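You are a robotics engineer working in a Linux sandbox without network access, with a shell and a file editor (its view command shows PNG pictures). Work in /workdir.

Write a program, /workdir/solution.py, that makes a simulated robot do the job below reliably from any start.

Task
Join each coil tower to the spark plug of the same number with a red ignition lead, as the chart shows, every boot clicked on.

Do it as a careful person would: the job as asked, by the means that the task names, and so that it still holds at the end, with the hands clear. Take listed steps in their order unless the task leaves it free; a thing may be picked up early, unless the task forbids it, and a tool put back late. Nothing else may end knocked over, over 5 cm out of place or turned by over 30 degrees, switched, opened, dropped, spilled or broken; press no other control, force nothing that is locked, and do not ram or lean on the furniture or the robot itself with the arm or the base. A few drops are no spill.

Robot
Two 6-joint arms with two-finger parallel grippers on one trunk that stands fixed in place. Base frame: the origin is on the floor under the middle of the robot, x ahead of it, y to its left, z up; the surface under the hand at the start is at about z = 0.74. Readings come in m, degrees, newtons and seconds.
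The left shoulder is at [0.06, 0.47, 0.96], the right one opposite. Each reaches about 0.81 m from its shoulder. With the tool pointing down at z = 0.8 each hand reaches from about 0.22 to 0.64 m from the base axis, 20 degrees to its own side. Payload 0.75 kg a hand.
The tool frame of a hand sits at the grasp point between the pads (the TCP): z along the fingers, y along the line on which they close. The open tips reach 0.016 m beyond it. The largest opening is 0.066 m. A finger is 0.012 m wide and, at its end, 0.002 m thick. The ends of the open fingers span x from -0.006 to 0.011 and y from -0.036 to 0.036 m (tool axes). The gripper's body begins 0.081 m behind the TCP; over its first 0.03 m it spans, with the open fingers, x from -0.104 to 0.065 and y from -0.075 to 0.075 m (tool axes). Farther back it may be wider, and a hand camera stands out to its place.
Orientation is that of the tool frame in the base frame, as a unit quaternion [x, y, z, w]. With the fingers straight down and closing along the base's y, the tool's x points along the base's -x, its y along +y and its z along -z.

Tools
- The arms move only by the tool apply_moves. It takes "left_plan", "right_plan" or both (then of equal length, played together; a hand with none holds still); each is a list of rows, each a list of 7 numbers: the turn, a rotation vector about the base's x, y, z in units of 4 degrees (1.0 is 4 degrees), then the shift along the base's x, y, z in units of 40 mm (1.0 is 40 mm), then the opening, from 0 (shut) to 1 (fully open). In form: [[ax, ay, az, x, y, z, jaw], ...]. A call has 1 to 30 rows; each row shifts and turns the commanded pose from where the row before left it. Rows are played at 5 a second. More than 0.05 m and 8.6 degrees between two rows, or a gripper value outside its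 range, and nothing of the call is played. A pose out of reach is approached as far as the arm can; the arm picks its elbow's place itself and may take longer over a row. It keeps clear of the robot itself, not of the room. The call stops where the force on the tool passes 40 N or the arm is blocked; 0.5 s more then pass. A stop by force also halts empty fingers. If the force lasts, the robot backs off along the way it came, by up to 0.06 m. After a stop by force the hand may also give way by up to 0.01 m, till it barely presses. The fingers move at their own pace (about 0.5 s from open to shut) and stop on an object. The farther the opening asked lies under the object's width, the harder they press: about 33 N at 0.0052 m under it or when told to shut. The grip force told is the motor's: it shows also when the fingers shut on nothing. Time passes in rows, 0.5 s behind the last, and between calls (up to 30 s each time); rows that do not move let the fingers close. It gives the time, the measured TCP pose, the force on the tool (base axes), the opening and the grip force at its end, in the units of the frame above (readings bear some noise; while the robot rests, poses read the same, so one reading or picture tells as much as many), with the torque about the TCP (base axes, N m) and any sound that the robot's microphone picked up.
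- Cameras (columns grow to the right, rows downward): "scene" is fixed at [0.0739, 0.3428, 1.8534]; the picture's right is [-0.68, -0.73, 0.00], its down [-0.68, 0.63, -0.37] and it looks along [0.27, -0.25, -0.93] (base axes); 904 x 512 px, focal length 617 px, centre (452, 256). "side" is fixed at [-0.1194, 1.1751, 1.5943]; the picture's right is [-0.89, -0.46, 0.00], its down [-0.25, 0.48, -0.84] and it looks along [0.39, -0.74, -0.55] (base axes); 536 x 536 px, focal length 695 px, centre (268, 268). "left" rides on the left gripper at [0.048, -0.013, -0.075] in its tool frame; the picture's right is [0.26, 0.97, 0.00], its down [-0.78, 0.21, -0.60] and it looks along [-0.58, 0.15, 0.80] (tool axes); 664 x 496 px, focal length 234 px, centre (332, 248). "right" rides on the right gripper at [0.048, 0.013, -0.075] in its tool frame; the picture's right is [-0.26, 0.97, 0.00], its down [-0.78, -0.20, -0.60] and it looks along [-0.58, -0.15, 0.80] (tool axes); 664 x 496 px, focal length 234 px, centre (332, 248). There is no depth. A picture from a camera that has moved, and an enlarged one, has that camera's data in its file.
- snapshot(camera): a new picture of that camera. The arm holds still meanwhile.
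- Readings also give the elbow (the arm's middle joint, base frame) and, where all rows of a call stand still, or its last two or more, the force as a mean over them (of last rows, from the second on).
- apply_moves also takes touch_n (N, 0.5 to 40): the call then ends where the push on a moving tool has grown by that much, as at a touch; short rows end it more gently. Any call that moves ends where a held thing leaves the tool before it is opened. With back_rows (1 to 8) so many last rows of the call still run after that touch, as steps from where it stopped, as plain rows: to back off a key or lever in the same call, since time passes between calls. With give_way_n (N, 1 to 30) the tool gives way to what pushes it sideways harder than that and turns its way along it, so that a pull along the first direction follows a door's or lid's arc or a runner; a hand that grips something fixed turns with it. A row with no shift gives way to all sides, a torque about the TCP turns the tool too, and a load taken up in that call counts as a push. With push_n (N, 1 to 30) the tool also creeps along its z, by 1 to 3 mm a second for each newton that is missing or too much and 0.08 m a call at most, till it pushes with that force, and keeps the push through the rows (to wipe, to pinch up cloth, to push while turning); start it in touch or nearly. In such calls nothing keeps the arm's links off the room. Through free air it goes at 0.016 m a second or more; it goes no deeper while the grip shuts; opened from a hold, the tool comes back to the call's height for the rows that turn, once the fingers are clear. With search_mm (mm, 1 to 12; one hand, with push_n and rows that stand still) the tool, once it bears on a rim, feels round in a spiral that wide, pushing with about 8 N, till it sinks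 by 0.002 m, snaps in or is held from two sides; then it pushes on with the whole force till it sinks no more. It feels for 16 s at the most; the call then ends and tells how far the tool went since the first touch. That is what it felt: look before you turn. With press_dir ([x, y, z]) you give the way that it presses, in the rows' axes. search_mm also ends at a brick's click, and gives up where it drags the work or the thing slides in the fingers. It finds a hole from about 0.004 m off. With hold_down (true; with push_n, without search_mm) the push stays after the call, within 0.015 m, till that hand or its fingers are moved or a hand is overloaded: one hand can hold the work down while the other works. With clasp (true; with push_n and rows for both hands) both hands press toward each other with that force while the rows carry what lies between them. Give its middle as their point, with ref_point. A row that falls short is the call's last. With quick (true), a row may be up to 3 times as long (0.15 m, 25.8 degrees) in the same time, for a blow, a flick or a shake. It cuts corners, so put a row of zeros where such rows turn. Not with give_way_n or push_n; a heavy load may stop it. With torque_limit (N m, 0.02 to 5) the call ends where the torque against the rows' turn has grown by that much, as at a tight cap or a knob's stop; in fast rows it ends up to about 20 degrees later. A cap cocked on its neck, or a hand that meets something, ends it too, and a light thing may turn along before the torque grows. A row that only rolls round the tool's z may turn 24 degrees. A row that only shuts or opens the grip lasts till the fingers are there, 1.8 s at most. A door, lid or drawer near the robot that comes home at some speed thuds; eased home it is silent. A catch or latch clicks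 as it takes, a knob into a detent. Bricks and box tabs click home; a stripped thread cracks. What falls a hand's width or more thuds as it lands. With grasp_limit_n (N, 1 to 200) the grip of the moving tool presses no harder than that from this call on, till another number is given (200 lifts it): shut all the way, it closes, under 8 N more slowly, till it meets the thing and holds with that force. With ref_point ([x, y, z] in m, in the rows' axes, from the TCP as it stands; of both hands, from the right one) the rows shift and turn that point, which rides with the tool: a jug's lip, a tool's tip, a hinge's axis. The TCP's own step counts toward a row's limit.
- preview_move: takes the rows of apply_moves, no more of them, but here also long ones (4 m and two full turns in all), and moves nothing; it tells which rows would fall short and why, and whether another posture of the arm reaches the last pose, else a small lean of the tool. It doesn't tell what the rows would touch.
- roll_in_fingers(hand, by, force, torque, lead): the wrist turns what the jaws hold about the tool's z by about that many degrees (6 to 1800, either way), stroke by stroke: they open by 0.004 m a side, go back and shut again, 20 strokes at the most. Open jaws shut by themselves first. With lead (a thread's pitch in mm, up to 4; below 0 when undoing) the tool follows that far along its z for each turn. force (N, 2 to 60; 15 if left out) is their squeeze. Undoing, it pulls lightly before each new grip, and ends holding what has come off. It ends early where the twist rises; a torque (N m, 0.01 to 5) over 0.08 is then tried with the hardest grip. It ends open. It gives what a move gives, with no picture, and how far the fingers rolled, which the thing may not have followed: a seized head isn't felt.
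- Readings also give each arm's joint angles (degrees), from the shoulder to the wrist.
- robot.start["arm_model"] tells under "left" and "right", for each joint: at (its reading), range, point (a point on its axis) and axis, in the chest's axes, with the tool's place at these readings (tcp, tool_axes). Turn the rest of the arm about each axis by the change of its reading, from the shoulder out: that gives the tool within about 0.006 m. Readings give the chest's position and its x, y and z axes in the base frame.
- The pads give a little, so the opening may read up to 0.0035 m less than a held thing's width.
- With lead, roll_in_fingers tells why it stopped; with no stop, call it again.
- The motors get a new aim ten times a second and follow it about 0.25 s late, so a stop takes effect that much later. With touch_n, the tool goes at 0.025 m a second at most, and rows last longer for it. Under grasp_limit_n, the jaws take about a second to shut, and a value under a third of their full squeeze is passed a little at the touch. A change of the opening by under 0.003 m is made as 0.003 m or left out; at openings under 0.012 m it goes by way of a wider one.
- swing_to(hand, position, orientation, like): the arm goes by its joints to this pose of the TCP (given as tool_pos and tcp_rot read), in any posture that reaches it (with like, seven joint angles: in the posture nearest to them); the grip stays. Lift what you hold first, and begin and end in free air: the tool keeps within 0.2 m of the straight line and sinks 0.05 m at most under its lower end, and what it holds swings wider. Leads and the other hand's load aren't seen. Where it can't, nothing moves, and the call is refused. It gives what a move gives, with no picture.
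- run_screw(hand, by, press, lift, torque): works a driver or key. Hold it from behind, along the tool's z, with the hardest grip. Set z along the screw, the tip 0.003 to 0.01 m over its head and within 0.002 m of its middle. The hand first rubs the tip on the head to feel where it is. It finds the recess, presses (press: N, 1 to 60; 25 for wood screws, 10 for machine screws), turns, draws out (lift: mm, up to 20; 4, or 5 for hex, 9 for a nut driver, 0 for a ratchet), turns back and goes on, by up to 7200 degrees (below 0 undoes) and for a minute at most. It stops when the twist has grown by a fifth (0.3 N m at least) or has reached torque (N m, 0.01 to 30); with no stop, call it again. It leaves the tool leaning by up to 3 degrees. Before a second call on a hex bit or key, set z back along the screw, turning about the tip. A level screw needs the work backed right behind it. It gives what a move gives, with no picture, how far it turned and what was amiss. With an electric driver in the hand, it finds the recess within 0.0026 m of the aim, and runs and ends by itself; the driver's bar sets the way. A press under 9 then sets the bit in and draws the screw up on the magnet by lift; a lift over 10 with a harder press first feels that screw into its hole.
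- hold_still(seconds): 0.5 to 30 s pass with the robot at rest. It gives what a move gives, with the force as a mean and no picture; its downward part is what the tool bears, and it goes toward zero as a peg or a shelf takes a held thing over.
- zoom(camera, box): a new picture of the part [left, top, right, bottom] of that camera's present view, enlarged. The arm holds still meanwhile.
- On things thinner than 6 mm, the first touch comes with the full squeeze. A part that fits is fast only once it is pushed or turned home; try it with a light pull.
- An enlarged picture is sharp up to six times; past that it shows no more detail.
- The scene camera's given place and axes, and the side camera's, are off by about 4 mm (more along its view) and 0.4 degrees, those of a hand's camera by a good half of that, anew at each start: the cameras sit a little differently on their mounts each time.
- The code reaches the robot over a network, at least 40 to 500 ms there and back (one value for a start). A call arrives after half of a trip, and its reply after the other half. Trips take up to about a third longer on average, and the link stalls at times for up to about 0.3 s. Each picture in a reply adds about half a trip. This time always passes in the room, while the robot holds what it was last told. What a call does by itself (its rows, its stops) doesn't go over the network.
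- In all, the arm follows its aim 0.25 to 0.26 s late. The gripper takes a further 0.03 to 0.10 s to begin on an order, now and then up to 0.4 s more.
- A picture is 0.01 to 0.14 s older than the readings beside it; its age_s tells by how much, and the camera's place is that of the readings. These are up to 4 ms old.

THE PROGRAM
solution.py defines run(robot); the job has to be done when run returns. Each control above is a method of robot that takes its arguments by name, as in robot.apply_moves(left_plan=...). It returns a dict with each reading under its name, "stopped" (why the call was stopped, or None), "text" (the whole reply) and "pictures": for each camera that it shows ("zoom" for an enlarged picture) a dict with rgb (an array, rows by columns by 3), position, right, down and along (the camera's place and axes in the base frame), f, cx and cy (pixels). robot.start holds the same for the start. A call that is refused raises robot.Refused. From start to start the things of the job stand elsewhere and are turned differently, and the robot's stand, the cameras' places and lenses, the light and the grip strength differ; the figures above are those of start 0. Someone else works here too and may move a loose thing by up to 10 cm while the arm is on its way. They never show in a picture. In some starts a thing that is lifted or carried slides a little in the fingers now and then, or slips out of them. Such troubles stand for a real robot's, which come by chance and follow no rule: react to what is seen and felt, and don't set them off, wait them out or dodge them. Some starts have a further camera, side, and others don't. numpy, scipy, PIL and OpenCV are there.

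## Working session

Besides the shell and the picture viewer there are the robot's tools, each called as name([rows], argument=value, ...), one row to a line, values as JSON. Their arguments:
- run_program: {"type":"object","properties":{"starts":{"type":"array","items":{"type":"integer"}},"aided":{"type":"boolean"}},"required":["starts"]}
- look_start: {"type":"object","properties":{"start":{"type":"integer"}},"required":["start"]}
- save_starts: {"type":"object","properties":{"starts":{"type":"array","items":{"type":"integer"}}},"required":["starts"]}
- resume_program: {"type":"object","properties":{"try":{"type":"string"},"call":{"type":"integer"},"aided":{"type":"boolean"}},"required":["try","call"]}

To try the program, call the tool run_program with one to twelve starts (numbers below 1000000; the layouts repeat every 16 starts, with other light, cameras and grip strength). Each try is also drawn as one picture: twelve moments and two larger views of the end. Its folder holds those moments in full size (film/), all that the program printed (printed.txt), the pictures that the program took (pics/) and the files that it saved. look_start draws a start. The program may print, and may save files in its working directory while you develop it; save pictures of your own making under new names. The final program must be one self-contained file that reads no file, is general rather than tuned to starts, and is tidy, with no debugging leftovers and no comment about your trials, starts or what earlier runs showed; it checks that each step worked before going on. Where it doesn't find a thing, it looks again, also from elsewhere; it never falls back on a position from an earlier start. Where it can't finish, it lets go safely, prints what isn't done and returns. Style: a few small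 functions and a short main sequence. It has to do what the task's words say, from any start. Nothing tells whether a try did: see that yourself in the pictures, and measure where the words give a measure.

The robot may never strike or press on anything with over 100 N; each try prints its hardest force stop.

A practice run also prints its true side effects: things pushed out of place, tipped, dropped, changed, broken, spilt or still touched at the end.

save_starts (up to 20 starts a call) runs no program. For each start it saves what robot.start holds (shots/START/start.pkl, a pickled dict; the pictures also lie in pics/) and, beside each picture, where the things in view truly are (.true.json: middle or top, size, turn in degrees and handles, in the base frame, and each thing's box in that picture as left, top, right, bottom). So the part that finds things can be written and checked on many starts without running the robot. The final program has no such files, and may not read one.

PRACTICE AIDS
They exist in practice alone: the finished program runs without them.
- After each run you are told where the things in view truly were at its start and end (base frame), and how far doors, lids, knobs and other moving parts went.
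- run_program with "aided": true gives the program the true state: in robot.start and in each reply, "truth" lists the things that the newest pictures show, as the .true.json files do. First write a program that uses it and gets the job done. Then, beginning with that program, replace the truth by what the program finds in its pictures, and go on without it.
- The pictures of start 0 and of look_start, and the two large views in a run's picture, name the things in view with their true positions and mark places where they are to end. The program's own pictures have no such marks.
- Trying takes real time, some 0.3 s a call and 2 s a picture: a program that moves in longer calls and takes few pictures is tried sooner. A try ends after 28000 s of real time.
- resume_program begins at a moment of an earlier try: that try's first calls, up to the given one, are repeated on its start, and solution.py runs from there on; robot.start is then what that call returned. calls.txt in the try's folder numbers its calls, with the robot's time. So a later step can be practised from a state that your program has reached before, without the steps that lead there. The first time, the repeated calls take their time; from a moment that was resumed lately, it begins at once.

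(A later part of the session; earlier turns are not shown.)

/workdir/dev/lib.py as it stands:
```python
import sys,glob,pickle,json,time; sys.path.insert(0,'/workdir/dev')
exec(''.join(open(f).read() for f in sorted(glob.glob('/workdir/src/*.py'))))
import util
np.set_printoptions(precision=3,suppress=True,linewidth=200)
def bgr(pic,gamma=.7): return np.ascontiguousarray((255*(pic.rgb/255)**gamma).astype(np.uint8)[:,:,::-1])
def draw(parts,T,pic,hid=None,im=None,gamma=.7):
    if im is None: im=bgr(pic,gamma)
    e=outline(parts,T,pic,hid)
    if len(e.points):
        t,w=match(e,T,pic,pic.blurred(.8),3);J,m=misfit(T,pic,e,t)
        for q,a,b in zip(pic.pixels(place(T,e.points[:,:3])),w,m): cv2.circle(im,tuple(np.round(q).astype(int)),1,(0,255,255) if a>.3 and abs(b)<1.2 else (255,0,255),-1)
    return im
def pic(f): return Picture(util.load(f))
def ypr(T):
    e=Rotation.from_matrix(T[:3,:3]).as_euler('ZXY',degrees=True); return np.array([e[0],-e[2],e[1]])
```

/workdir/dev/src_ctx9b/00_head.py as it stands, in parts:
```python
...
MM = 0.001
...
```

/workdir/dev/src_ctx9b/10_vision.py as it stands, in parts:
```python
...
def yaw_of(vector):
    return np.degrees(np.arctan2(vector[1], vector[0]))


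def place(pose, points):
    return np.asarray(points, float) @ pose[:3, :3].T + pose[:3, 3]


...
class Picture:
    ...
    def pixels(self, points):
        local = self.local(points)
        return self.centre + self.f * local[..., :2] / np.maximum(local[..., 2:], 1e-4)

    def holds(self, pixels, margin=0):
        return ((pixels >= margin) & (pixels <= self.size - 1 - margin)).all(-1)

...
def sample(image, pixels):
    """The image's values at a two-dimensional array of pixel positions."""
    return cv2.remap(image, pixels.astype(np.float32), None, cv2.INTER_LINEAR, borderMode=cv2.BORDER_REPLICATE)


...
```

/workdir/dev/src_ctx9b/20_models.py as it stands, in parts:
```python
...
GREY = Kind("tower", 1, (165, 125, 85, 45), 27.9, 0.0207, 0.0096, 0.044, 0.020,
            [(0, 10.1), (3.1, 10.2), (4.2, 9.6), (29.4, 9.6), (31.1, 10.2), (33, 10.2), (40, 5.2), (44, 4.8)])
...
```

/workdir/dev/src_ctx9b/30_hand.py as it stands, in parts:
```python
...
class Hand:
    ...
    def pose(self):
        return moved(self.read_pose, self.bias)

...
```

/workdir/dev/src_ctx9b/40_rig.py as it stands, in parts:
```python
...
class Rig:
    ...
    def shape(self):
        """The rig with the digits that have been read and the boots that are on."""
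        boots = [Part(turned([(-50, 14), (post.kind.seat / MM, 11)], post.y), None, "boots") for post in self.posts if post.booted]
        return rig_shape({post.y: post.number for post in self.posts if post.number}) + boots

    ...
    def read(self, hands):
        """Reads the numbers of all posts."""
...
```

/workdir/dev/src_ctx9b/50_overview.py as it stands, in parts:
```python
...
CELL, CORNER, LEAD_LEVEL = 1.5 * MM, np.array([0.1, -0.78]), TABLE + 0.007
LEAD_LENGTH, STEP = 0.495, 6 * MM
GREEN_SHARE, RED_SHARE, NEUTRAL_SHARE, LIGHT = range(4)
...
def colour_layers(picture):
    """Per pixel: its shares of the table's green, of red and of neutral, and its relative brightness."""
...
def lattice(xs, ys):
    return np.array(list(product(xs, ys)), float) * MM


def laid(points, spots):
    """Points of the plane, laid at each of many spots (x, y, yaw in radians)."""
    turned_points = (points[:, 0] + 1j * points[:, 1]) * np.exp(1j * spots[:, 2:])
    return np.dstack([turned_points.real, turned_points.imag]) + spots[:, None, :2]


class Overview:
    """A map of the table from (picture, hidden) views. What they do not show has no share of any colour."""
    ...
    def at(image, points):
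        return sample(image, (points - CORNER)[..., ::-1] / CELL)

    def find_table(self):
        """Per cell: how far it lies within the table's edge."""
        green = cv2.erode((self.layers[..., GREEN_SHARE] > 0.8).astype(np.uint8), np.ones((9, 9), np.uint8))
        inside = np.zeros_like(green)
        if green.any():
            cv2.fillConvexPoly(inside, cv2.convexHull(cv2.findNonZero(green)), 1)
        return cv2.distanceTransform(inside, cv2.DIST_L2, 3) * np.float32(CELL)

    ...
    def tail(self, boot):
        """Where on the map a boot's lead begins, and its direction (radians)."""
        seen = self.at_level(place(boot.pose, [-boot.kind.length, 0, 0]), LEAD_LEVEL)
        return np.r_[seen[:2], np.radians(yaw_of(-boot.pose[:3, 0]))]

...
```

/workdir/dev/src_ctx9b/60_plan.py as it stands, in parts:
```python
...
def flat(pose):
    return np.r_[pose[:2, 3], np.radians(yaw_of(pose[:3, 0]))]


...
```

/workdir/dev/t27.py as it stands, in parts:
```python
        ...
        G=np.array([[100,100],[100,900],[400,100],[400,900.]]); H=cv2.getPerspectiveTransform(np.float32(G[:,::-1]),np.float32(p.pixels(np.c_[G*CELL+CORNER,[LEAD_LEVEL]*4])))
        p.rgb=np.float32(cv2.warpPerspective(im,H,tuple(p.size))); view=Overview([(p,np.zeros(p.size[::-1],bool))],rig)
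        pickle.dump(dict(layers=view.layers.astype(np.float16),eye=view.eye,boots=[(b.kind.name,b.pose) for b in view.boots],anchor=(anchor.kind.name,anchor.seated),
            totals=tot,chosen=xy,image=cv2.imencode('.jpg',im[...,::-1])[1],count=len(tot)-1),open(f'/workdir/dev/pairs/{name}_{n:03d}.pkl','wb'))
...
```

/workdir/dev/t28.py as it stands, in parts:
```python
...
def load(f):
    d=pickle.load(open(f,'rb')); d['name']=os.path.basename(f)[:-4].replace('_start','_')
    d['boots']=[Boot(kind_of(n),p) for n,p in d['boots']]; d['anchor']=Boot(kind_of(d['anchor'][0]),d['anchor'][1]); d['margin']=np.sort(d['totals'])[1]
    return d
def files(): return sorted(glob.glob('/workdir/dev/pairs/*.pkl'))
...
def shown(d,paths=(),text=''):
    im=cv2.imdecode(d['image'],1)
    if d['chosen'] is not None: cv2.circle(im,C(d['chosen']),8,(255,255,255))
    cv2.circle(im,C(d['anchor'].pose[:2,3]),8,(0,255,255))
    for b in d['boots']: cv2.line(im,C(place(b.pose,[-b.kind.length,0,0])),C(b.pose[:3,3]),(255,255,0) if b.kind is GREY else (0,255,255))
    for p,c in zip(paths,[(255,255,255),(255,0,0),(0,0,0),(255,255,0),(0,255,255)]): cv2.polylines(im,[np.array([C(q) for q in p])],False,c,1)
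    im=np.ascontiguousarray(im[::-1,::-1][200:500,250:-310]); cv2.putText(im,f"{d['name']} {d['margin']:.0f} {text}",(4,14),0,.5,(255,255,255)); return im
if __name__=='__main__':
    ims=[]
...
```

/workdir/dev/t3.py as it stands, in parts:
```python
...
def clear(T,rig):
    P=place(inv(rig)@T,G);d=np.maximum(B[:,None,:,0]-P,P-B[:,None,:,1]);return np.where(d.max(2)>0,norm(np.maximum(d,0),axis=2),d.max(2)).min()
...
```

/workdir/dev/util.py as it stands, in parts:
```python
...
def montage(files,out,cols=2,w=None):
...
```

View /workdir/pics/m.png

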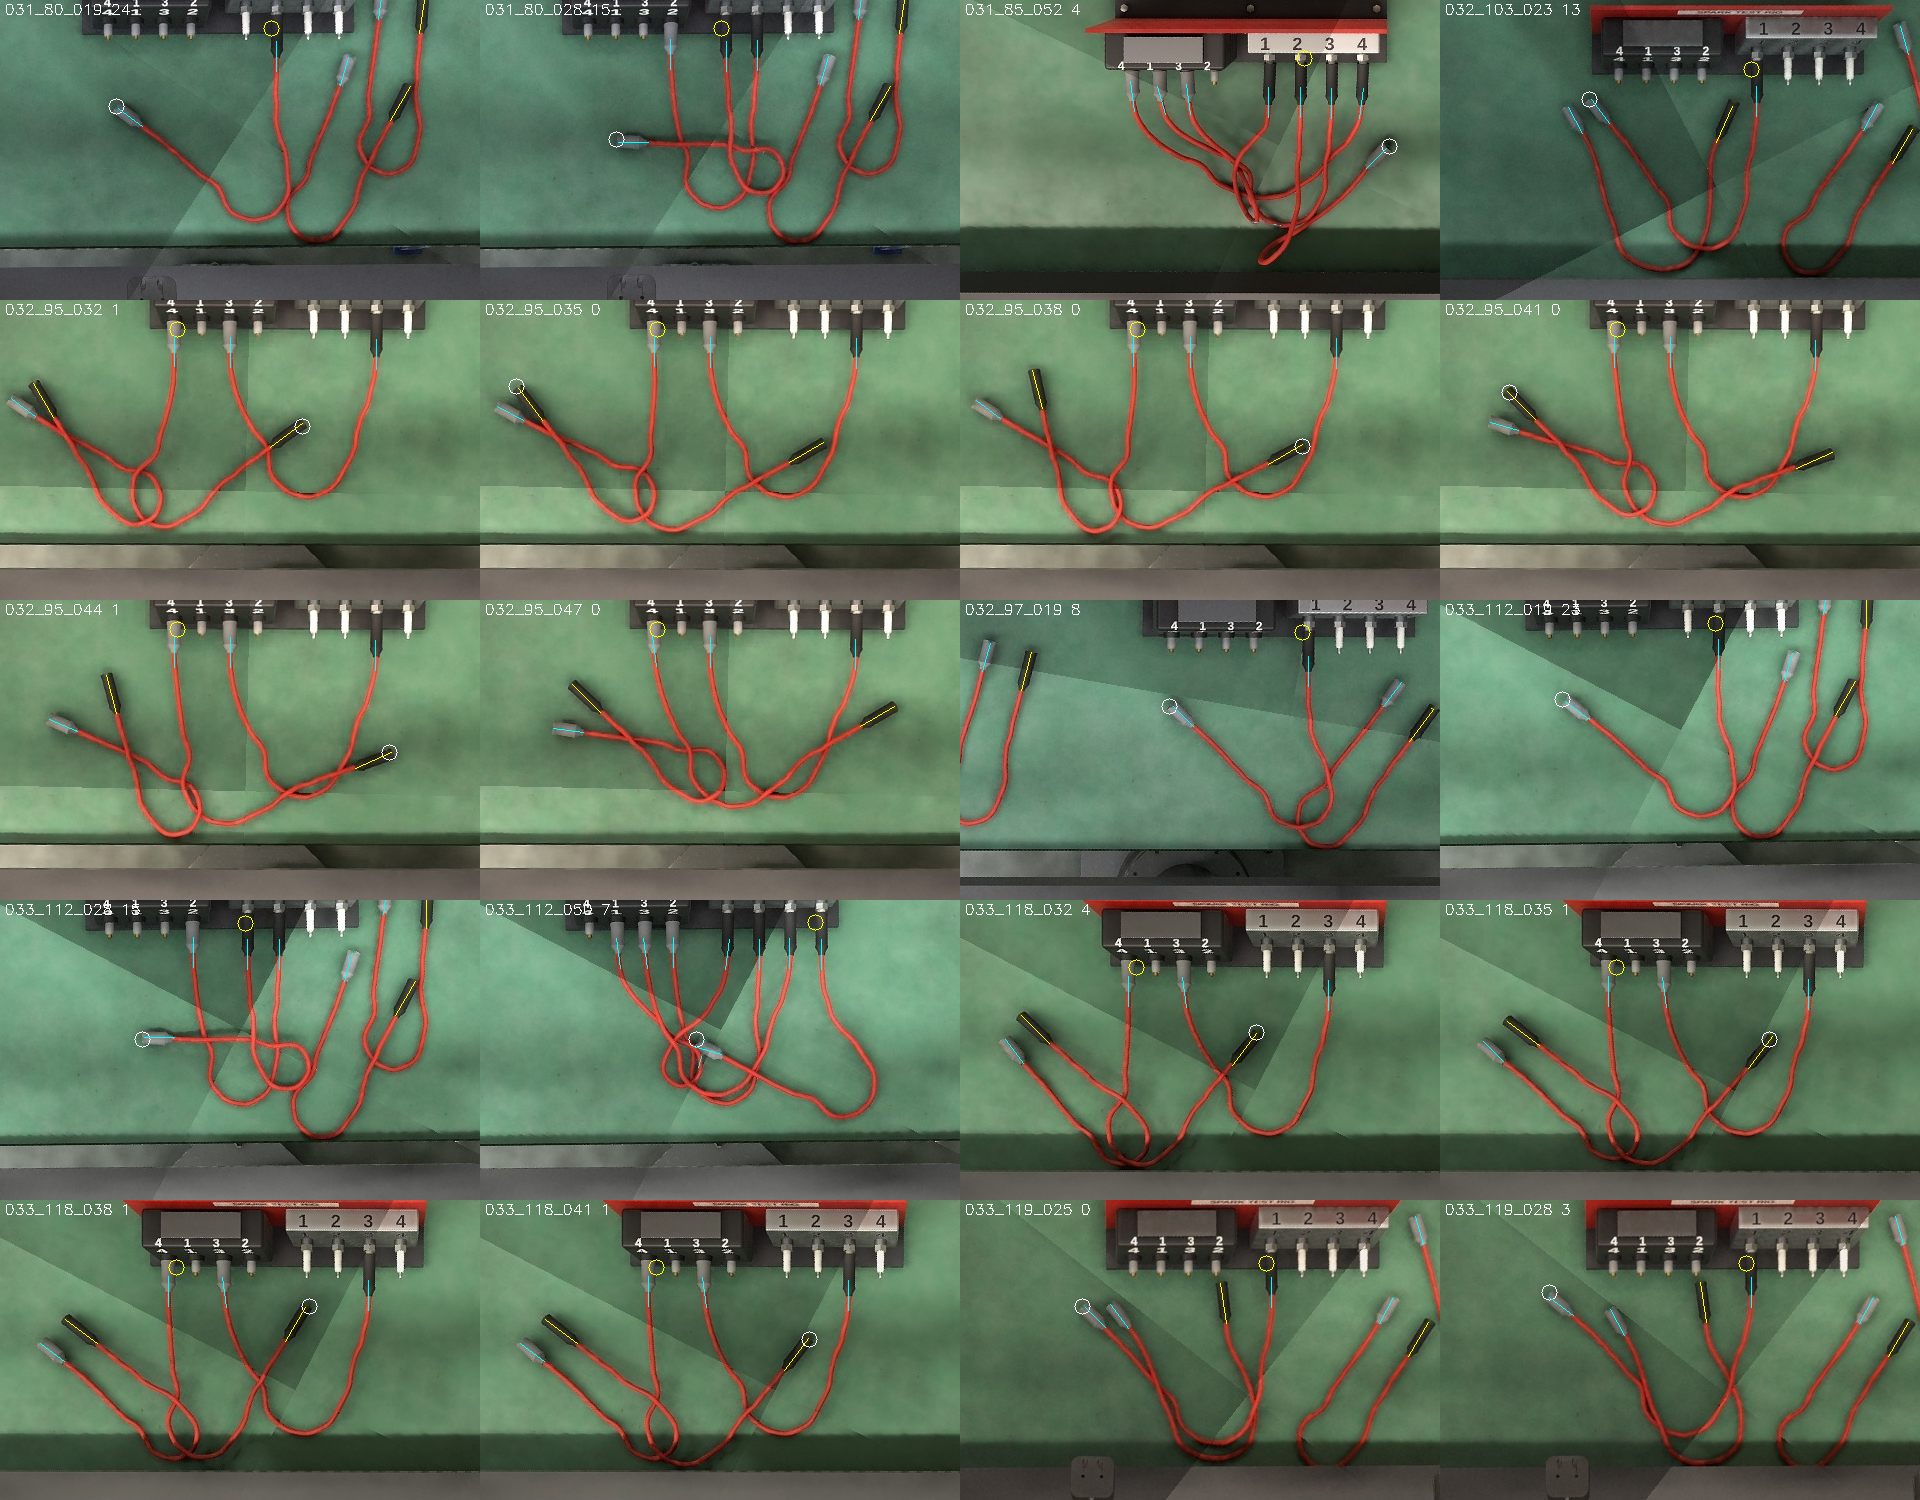

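View /workdir/pics/m2.png

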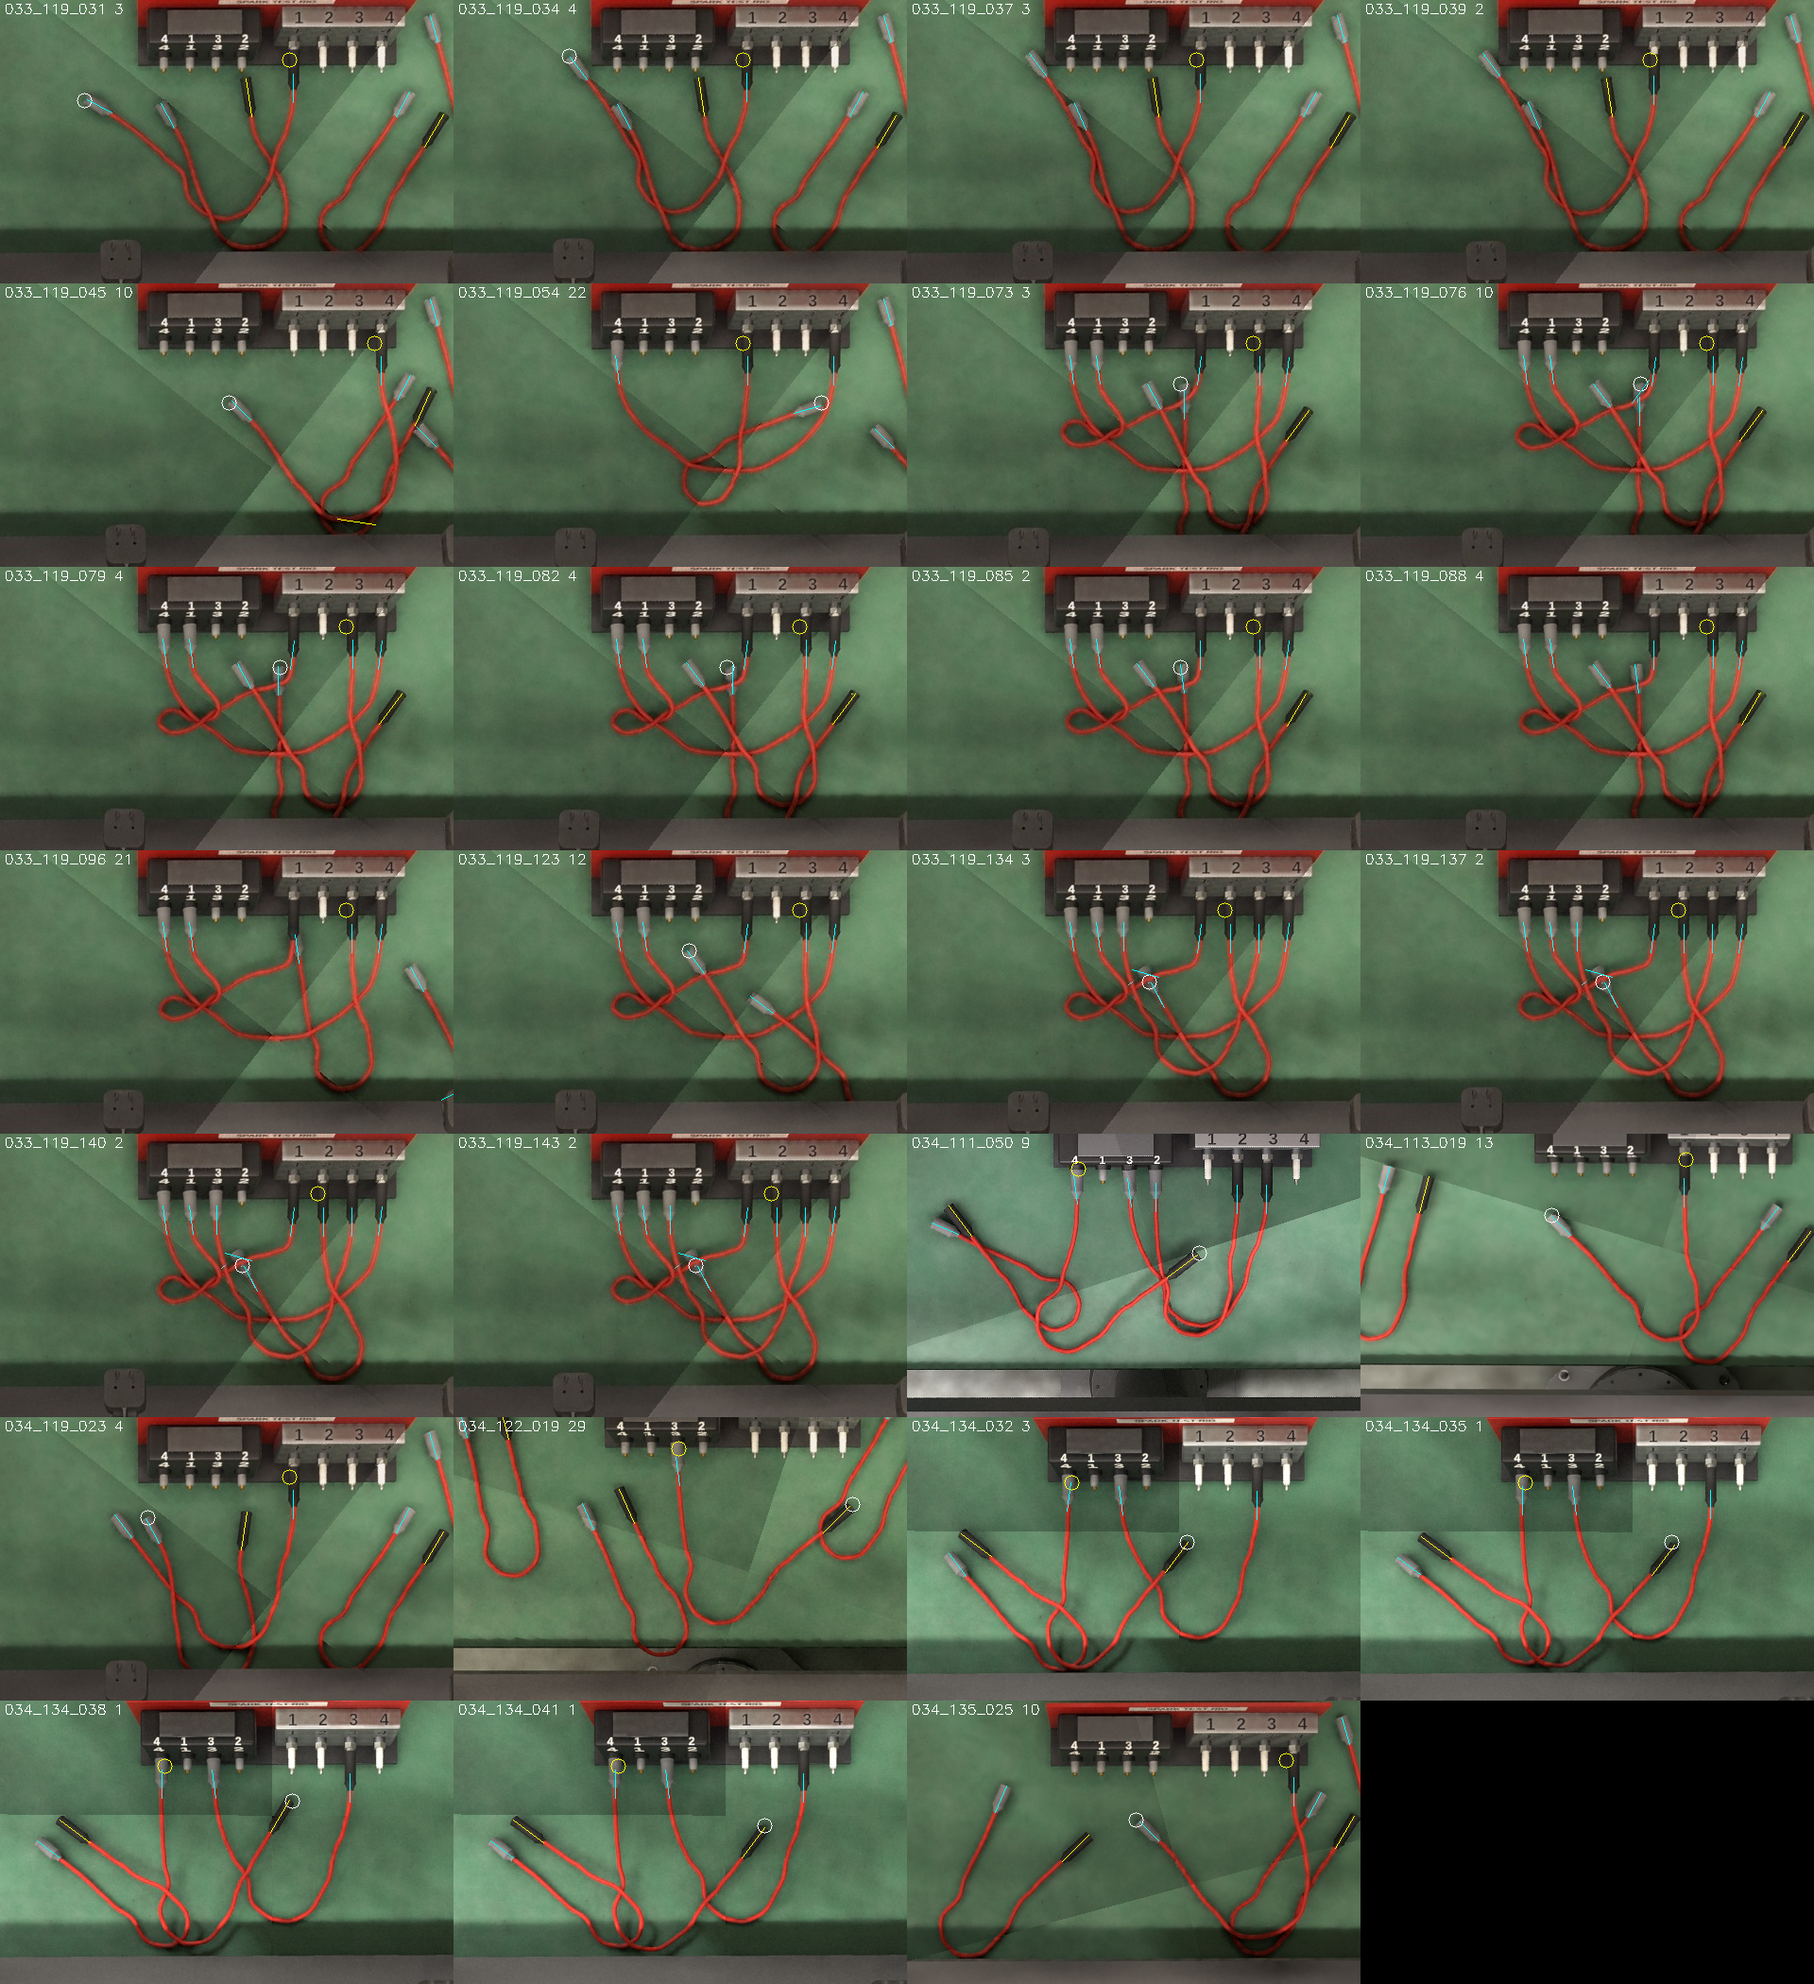

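```bash
cd /workdir && cat > dev/t29.py <<'E'
import sys; _n=__name__; __name__='x'; exec(open('/workdir/dev/t28.py').read())
P=dict(c=0,k=2,sig=1,gain=1.15,used=0,stray=20,w=3,hid=.4,beam=3000,L=.06,all=0)
def label(d,other):
    n=d['name']; xy=d['chosen']; k=int(n[-3:])
    if n.startswith('032_95_0') and 32<=k<=47: xy=[.38,-.13]
    if n.startswith('033_119'):
        if 25<=k<=39: xy=[.45,.3]
        if 73<=k<=88: xy=[.42,.04]
        if k==96 or k>=134: xy=None
    if n=='034_119_023': xy=[.42,.22]
    if xy is None or len(other)<2: return None
    return int(np.argmin([norm(b.pose[:2,3]-xy) for b in other]))
class V(Overview):
    def __init__(s,d):
        s.layers,s.eye=d['layers'].astype(np.float32),d['eye']; x=d['anchor'].pose[0,3]; y0=d['anchor'].pose[1,3]
        s.boots=[b for b in d['boots'] if not(b.kind is GREY and -.065<b.pose[0,3]-x<.0 and abs(yaw_of(b.pose[:3,0]))<20 and abs(b.pose[1,3]-y0)<.36 and s.seated(d,b))]
        red=s.layers[...,RED_SHARE]
        s.toll=(1-(1-P['hid'])*np.clip(1-s.layers[...,GREEN_SHARE]-red,0,1)*(1-P.get('e',0)*cv2.dilate(red,np.ones((3,3))))-np.clip(P['gain']*cv2.GaussianBlur(red,(0,0),P['sig']),0,1)).clip(0).astype(np.float32)
    def seated(s,d,b): return s.at(s.layers,place(b.pose,[[[0,0,0],[.01,0,0],[-.005,0,0]]])[...,:2])[...,:3].sum(-1).max()<.5
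    def follow(self, boot, length, toll):
        bends = np.radians([-28, -18, -10, -4, 0, 4, 10, 18, 28]); bc=P['k']*bends**2+P['c']*np.abs(bends)
        start = self.tail(boot)
        paths = np.c_[laid(lattice([0], range(-4, 5, 2)), start[None])[0], np.full(5, start[2])][:, None]
        costs = np.zeros(5)
        for _ in range(int(length / STEP)):
            angles = (paths[:, -1, 2:] + bends).ravel()
            way = STEP * np.c_[np.cos(angles), np.sin(angles)]
            points = np.repeat(paths[:, -1, :2], len(bends), 0) + way
            costs = (costs[:, None] + bc).ravel() + self.at(toll, np.stack([points, points - way / 2], 1)).mean(1)
            order = costs.argsort()
            cells = np.round(np.c_[points / (3 * MM), angles % (2 * np.pi) / 0.17][order]) @ [1e6, 1e3, 1]
            keep = order[np.sort(np.unique(cells, return_index=True)[1])[:int(P['beam'])]]
            paths = np.concatenate([paths[keep // len(bends)], np.c_[points, angles][keep, None]], 1)
            costs = costs[keep]
            yield paths, costs
    def links(self, boot, others, taken=None):
        toll=self.toll.copy()
        if taken is not None and P['used']: cv2.polylines(toll,[np.round((taken[:,1::-1]-CORNER[::-1])/CELL).astype(np.int32)],False,P['used'],int(P['w']))
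        best = np.full(len(others), np.inf); ps=[None]*len(others)
        for paths, costs in self.follow(boot, 1.15 * LEAD_LENGTH,np.maximum(toll,self.toll)):
            excess = (paths.shape[1] - 1) * STEP / LEAD_LENGTH - 1
            for index, end in enumerate(map(self.tail, others) if excess > -0.2 else ()):
                miss = norm(paths[:, -1, :2] - end[:2], axis=1) / STEP + 2 * (1 + np.cos(paths[:, -1, 2] - end[2]))
                total = costs + P.get('m',1)*miss + (excess / P['L']) ** 2
                if total.min() < best[index]: best[index]=total.min(); ps[index]=paths[total.argmin()].copy()
        return best,ps
def judge(f):
    d=load(f)
    if (d['margin']>=30)!=bool(P['all']): return
    v=V(d); a=d['anchor']; own=[b for b in v.boots if b.kind is a.kind]; other=[b for b in v.boots if b.kind is not a.kind]; t=label(d,other)
    if t is None: return
    costs,paths=v.links(a,other); totals=[]; draws=[]
    for i,(c,p) in enumerate(zip(costs,paths)):
        if c>costs.min()+40 and i!=t: totals.append(1e3); draws.append([p]); continue
        rest=other[:i]+other[i+1:]; r=[v.links(b,rest,p) for b in own]
        m=np.minimum(np.array([x[0] for x in r]).reshape(len(own),len(rest)),P['stray'])-P['stray']; ij=linear_sum_assignment(m)
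        totals.append(c+m[ij].sum()); draws.append([p]+[r[i][1][j] for i,j in zip(*ij)])
    totals=np.array(totals); w=np.argmin(np.where(np.arange(len(totals))==t,1e9,totals)); mg=min(99,totals[w]-totals[t])
    return d['name'],mg,costs[t],costs[w],shown(d,draws[t],f'true {mg:.1f} c {costs[t]:.1f}'),shown(d,draws[w],f'wrong c {costs[w]:.1f}')
if _n=='__main__':
    __name__=_n; judge.__module__='__main__'; from multiprocessing import Pool
    cv2.setNumThreads(0); P0=dict(P)
    for arg in sys.argv[1:]:
        P.clear(); P.update(P0); P.update(eval(f'dict({arg})')); t=time.time()
        with Pool(2) as pool: R=[r for r in pool.map(judge,files(),1) if r]
        print(arg,f'{time.time()-t:.0f}s true cost med/max {np.median([r[2] for r in R]):.0f} {max(r[2] for r in R):.0f}\n  ',' '.join(f'{r[0][2:]}:{r[1]:.0f}' for r in sorted(R,key=lambda r:r[1])[:24]),flush=True)
    R.sort(key=lambda r:r[1]); util.montage([im for r in R[:8] for im in r[4:]],'/workdir/pics/m.png',4,480)
E
OMP_NUM_THREADS=1 python3 dev/t29.py "used=.6,w=4" "used=.6,w=4,c=2,k=8,stray=45,sig=1.3,gain=1.1,m=2"
```

```text
used=.6,w=4 116s true cost med/max 2 35
   1_85_052:-31 3_119_073:-4 3_119_085:-4 3_119_088:-4 3_119_076:-3 3_119_079:-3 3_119_082:-3 3_118_038:-1 4_134_035:-1 3_112_028:-1 4_134_038:-1 2_97_019:-0 3_118_035:-0 4_134_041:-0 3_118_041:-0 1_80_028:-0 3_119_025:-0 3_119_123:0 3_119_054:0 4_135_025:0 4_119_023:0 2_95_038:1 4_111_050:1 2_95_041:1
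used=.6,w=4,c=2,k=8,stray=45,sig=1.3,gain=1.1,m=2 96s true cost med/max 14 114
   1_85_052:-95 3_119_088:-23 3_119_073:-4 3_119_085:-4 1_80_028:-3 3_112_028:-3 3_119_076:-3 3_119_082:-3 3_119_123:-2 3_119_025:-2 2_95_044:-2 3_119_079:-2 3_119_054:-2 2_95_038:-1 4_119_023:2 2_95_041:2 2_95_035:2 2_95_032:2 2_95_047:4 3_119_039:4 3_112_050:5 4_111_050:6 3_119_034:7 3_119_037:8
```

View /workdir/pics/m.png

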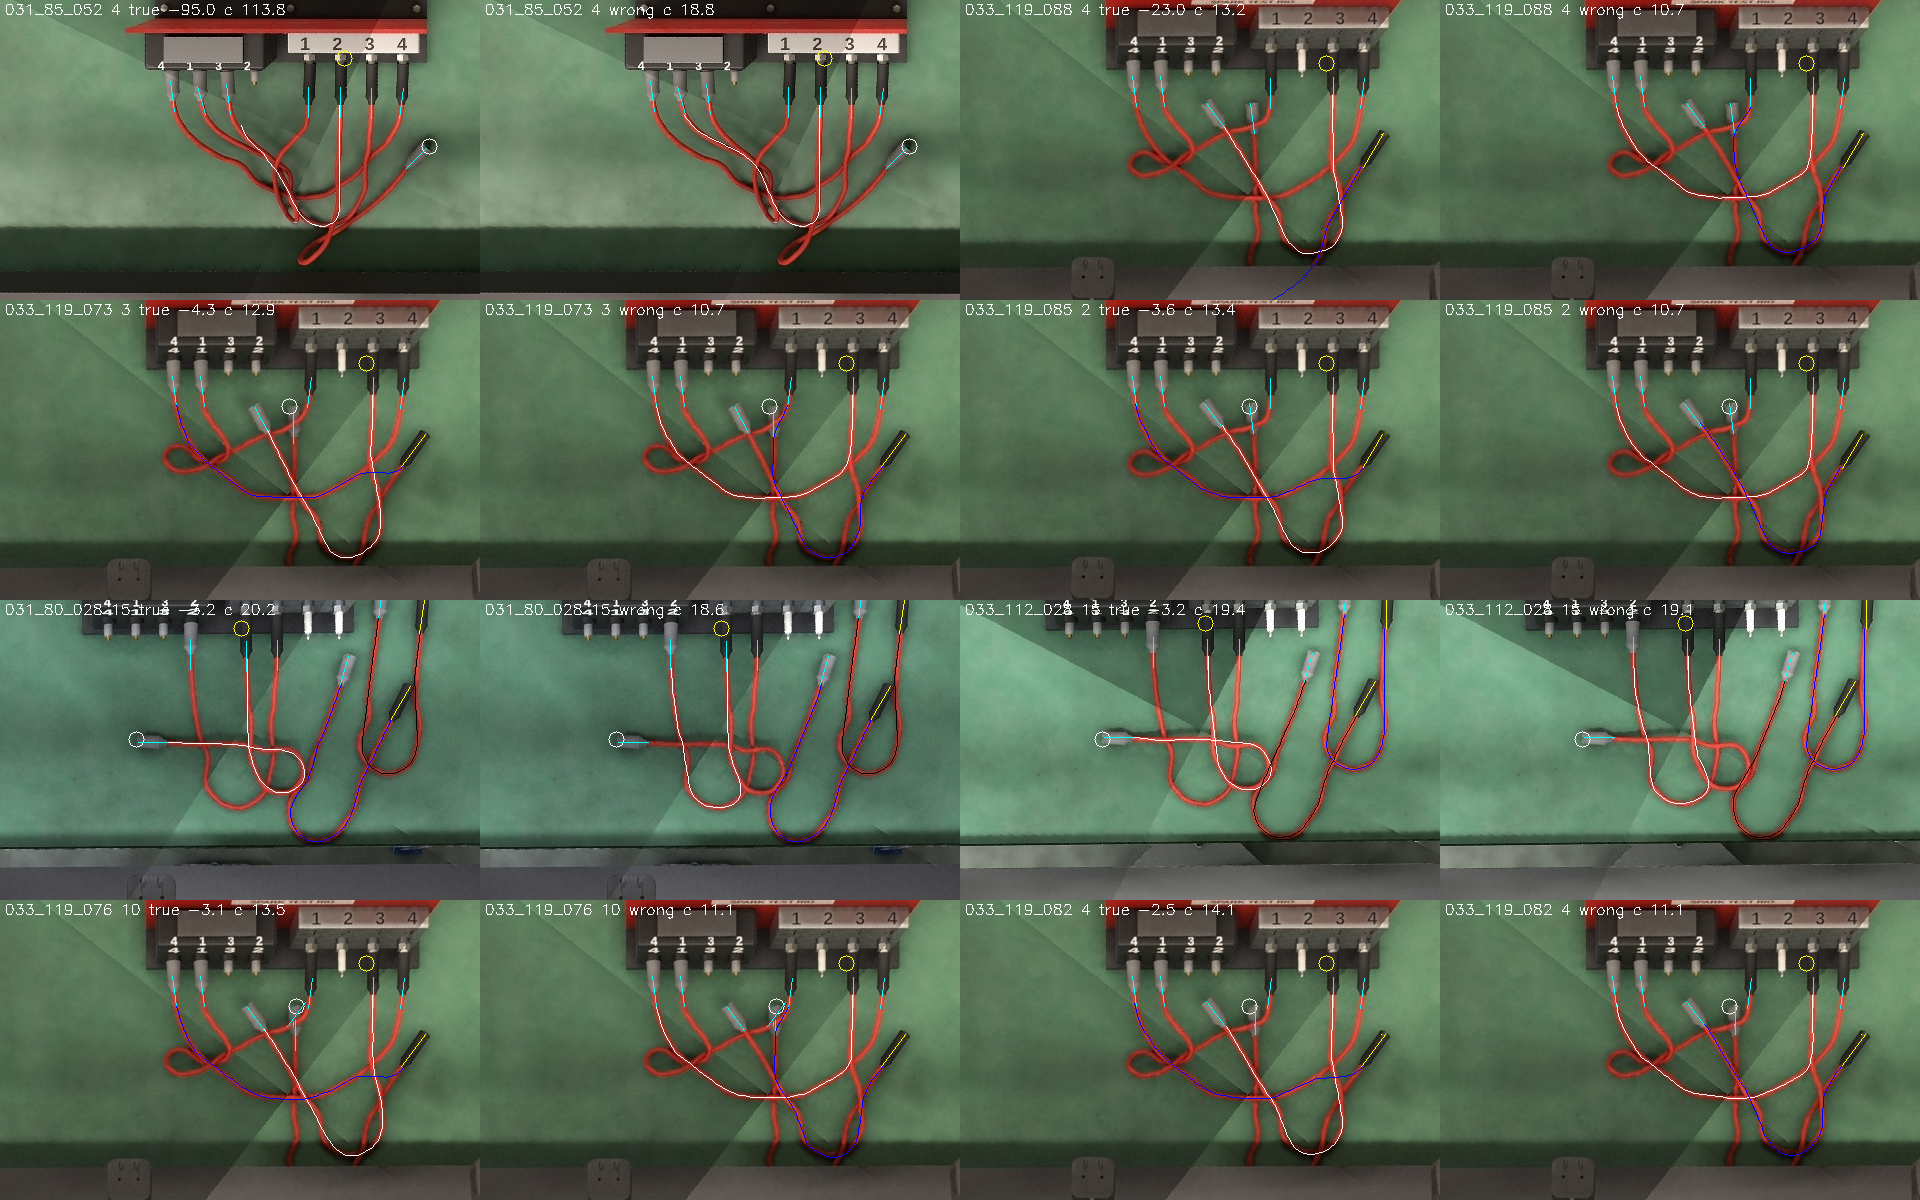

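```bash
cd /workdir && python3 - <<'E'
import re
chk='''
        for q in rig.posts:
            pts=place(q.pose, np.array([[(x, 0, 0) for x in (-14, -11, -8)]]) * MM); pp=next(k for k in PS if k.holds(k.pixels(pts))[0,1])
            q.booted=q is anchor or (q.number!=anchor.number and sample(colour_layers(pp)[...,NEUTRAL_SHARE].copy(),pp.pixels(pts)).mean()>.5)
        '''
s=open('dev/t27.py').read()
s=s.replace("; view=Overview(",chk.replace('PS','[p]')+"view=Overview("); open('dev/t27.py','w').write(s)
s=open('dev/t27b.py').read()
s=s.replace("\n        view=Overview(",chk.replace('PS','ps')+"view=Overview("); open('dev/t27b.py','w').write(s)
s=open('dev/t29.py').read()
s=re.sub(r"s.boots=\[b for b in d\['boots'\] if not.*","s.boots=d['boots']; s.table=s.find_table()",s)
s=s.replace("""        costs = np.zeros(5)
        for _ in""","""        costs = np.zeros(5); seen=np.full((260,520,36),1e9,np.float32); when=np.zeros((260,520,36),np.int8)
        for step in""")
s=s.replace("""            order = costs.argsort()
            cells = np.round(np.c_[points / (3 * MM), angles % (2 * np.pi) / 0.17][order]) @ [1e6, 1e3, 1]
            keep = order[np.sort(np.unique(cells, return_index=True)[1])[:int(P['beam'])]]
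""","""            order = costs.argsort()
            cells = np.ravel_multi_index(np.round(np.c_[(points-CORNER) / (3 * MM), np.degrees(angles)/10]).astype(int).T, seen.shape, mode='wrap')
            keep = order[np.sort(np.unique(cells[order], return_index=True)[1])]
            keep = keep[(costs[keep] < seen.flat[cells[keep]]) | (step-when.flat[cells[keep]] > P.get('lag',8))][:int(P['beam'])]
            seen.flat[cells[keep]] = costs[keep]; when.flat[cells[keep]] = step
""")
s=s.replace("""    def seated(""","""        s.toll=np.where(s.table>0,s.toll,np.minimum(s.toll,P.get('off',1))).astype(np.float32)
    def seated(""")
open('dev/t29.py','w').write(s)
E
export OMP_NUM_THREADS=1; (python3 dev/t27.py > dev/t27.txt 2>&1 &) ; python3 dev/t27b.py 034 | tail -1; while pgrep -f dev/t27.py >/dev/null; do sleep 3; done; tail -1 dev/t27.txt;  python3 dev/t29.py "used=.6,w=4,c=2,k=8,stray=45,sig=1.3,gain=1.1,m=2,lag=0" "used=.6,w=4,c=2,k=8,stray=45,sig=1.3,gain=1.1,m=2,off=.2"
```

```text
034_start123 45 plug 2 [76.3  0.  56.5] [ 0.51 -0.07]
033_start123 67 tower 2 [78.7  0.  55.9] [ 0.45 -0.15]
used=.6,w=4,c=2,k=8,stray=45,sig=1.3,gain=1.1,m=2,lag=0 66s true cost med/max 15 22
   4_135_025:-13 3_118_032:-8 2_95_038:-2 3_119_025:-1 2_95_044:0 3_119_085:1 3_119_088:1 3_119_079:1 4_119_023:1 2_95_032:1 2_95_041:2 3_119_082:2 3_119_073:2 3_119_076:3 2_95_035:3 3_119_037:4 3_119_039:5 3_119_034:6 2_95_047:7 4_111_050:7 3_119_028:10 3_119_031:10 3_118_038:18 3_118_041:18
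used=.6,w=4,c=2,k=8,stray=45,sig=1.3,gain=1.1,m=2,off=.2 57s true cost med/max 15 46
   2_95_038:-28 2_95_044:-27 3_119_028:-20 3_119_034:-10 3_119_031:-6 3_119_025:-2 4_134_038:0 3_112_028:1 3_119_079:1 2_95_041:1 4_119_023:2 3_119_088:2 3_119_037:2 2_95_032:2 2_95_035:3 3_119_076:4 1_80_028:5 3_119_039:5 2_95_047:6 4_111_050:7 3_119_073:8 3_119_082:10 3_119_085:10 2_103_023:23Traceback (most recent call last):
  File "/workdir/dev/t27b.py", line 25, in <module>
    pts=place(q.pose, np.array([[(x, 0, 0) for x in (-14, -11, -8)]]) * MM); pp=next(k for k in ps if k.holds(k.pixels(pts))[0,1])
                                                                                ~~~~^^^^^^^^^^^^^^^^^^^^^^^^^^^^^^^^^^^^^^^^^^^^^^
StopIteration
```

```bash
cd /workdir && python3 - <<'E'
s=open('dev/t27b.py').read()
s=s.replace("k.holds(k.pixels(pts))[0,1]","k.holds(k.pixels(pts),-2)[0,1]"); open('dev/t27b.py','w').write(s)
s=open('dev/t29.py').read()
s=s.replace("P.get('lag',8)","P.get('lag',0)").replace("s.toll=np.where(s.table>0,s.toll,","s.toll=np.where(s.table>0,s.toll+P.get('g',0)*cv2.GaussianBlur(s.layers[...,GREEN_SHARE],(0,0),1)**2,")
s=s.replace("s.table=s.find_table()","s.table=cv2.dilate(s.find_table(),np.ones((9,9)))")
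s=s.replace("P=dict(c=0,k=2,sig=1,gain=1.15,used=0,stray=20,w=3,","P=dict(c=2,k=8,sig=1.3,gain=1.1,used=.6,stray=45,w=4,m=2,")
open('dev/t29.py','w').write(s)
E
export OMP_NUM_THREADS=1; python3 dev/t27b.py 034 | tail -1;  python3 dev/t29.py "g=4" "g=4,off=.2,used=1.5,w=2" "g=4,used=1.5,w=2"
```

```text
034_start139 41 plug 2 [ 0.  76.8 56.4] [ 0.53 -0.06]
g=4 46s true cost med/max 16 21
   3_119_025:-1 2_95_038:-0 3_119_088:1 3_119_085:1 3_118_038:1 4_134_041:1 2_95_041:2 2_95_044:2 4_119_023:2 3_119_079:2 3_119_082:2 3_119_073:2 4_134_038:2 4_134_035:3 2_95_035:3 3_119_076:3 3_119_037:3 2_95_047:4 2_97_019:4 3_119_039:4 2_95_032:5 3_119_034:6 4_135_025:10 3_119_028:10
g=4,off=.2,used=1.5,w=2 44s true cost med/max 17 56
   2_95_044:-26 3_119_034:-12 3_118_041:-7 3_119_028:-4 3_119_025:-2 1_80_028:-0 3_118_038:1 2_95_038:1 4_134_038:1 3_119_037:2 3_119_039:3 2_95_041:3 2_95_035:3 2_95_047:4 2_95_032:5 4_119_023:9 4_111_050:10 3_119_073:13 3_119_085:13 3_119_079:14 3_119_088:15 3_119_082:15 3_119_076:15 3_118_035:22
g=4,used=1.5,w=2 53s true cost med/max 16 21
   3_118_032:-9 3_119_025:-2 3_118_038:1 4_134_041:1 3_119_088:1 2_95_038:1 3_119_085:1 4_134_038:1 4_134_035:2 4_119_023:2 3_119_082:2 2_95_044:2 3_119_073:2 3_119_037:2 2_97_019:2 3_119_076:3 2_95_041:3 2_95_035:3 3_119_039:4 3_119_079:4 2_95_047:4 2_95_032:5 3_119_034:6 4_135_025:8
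```

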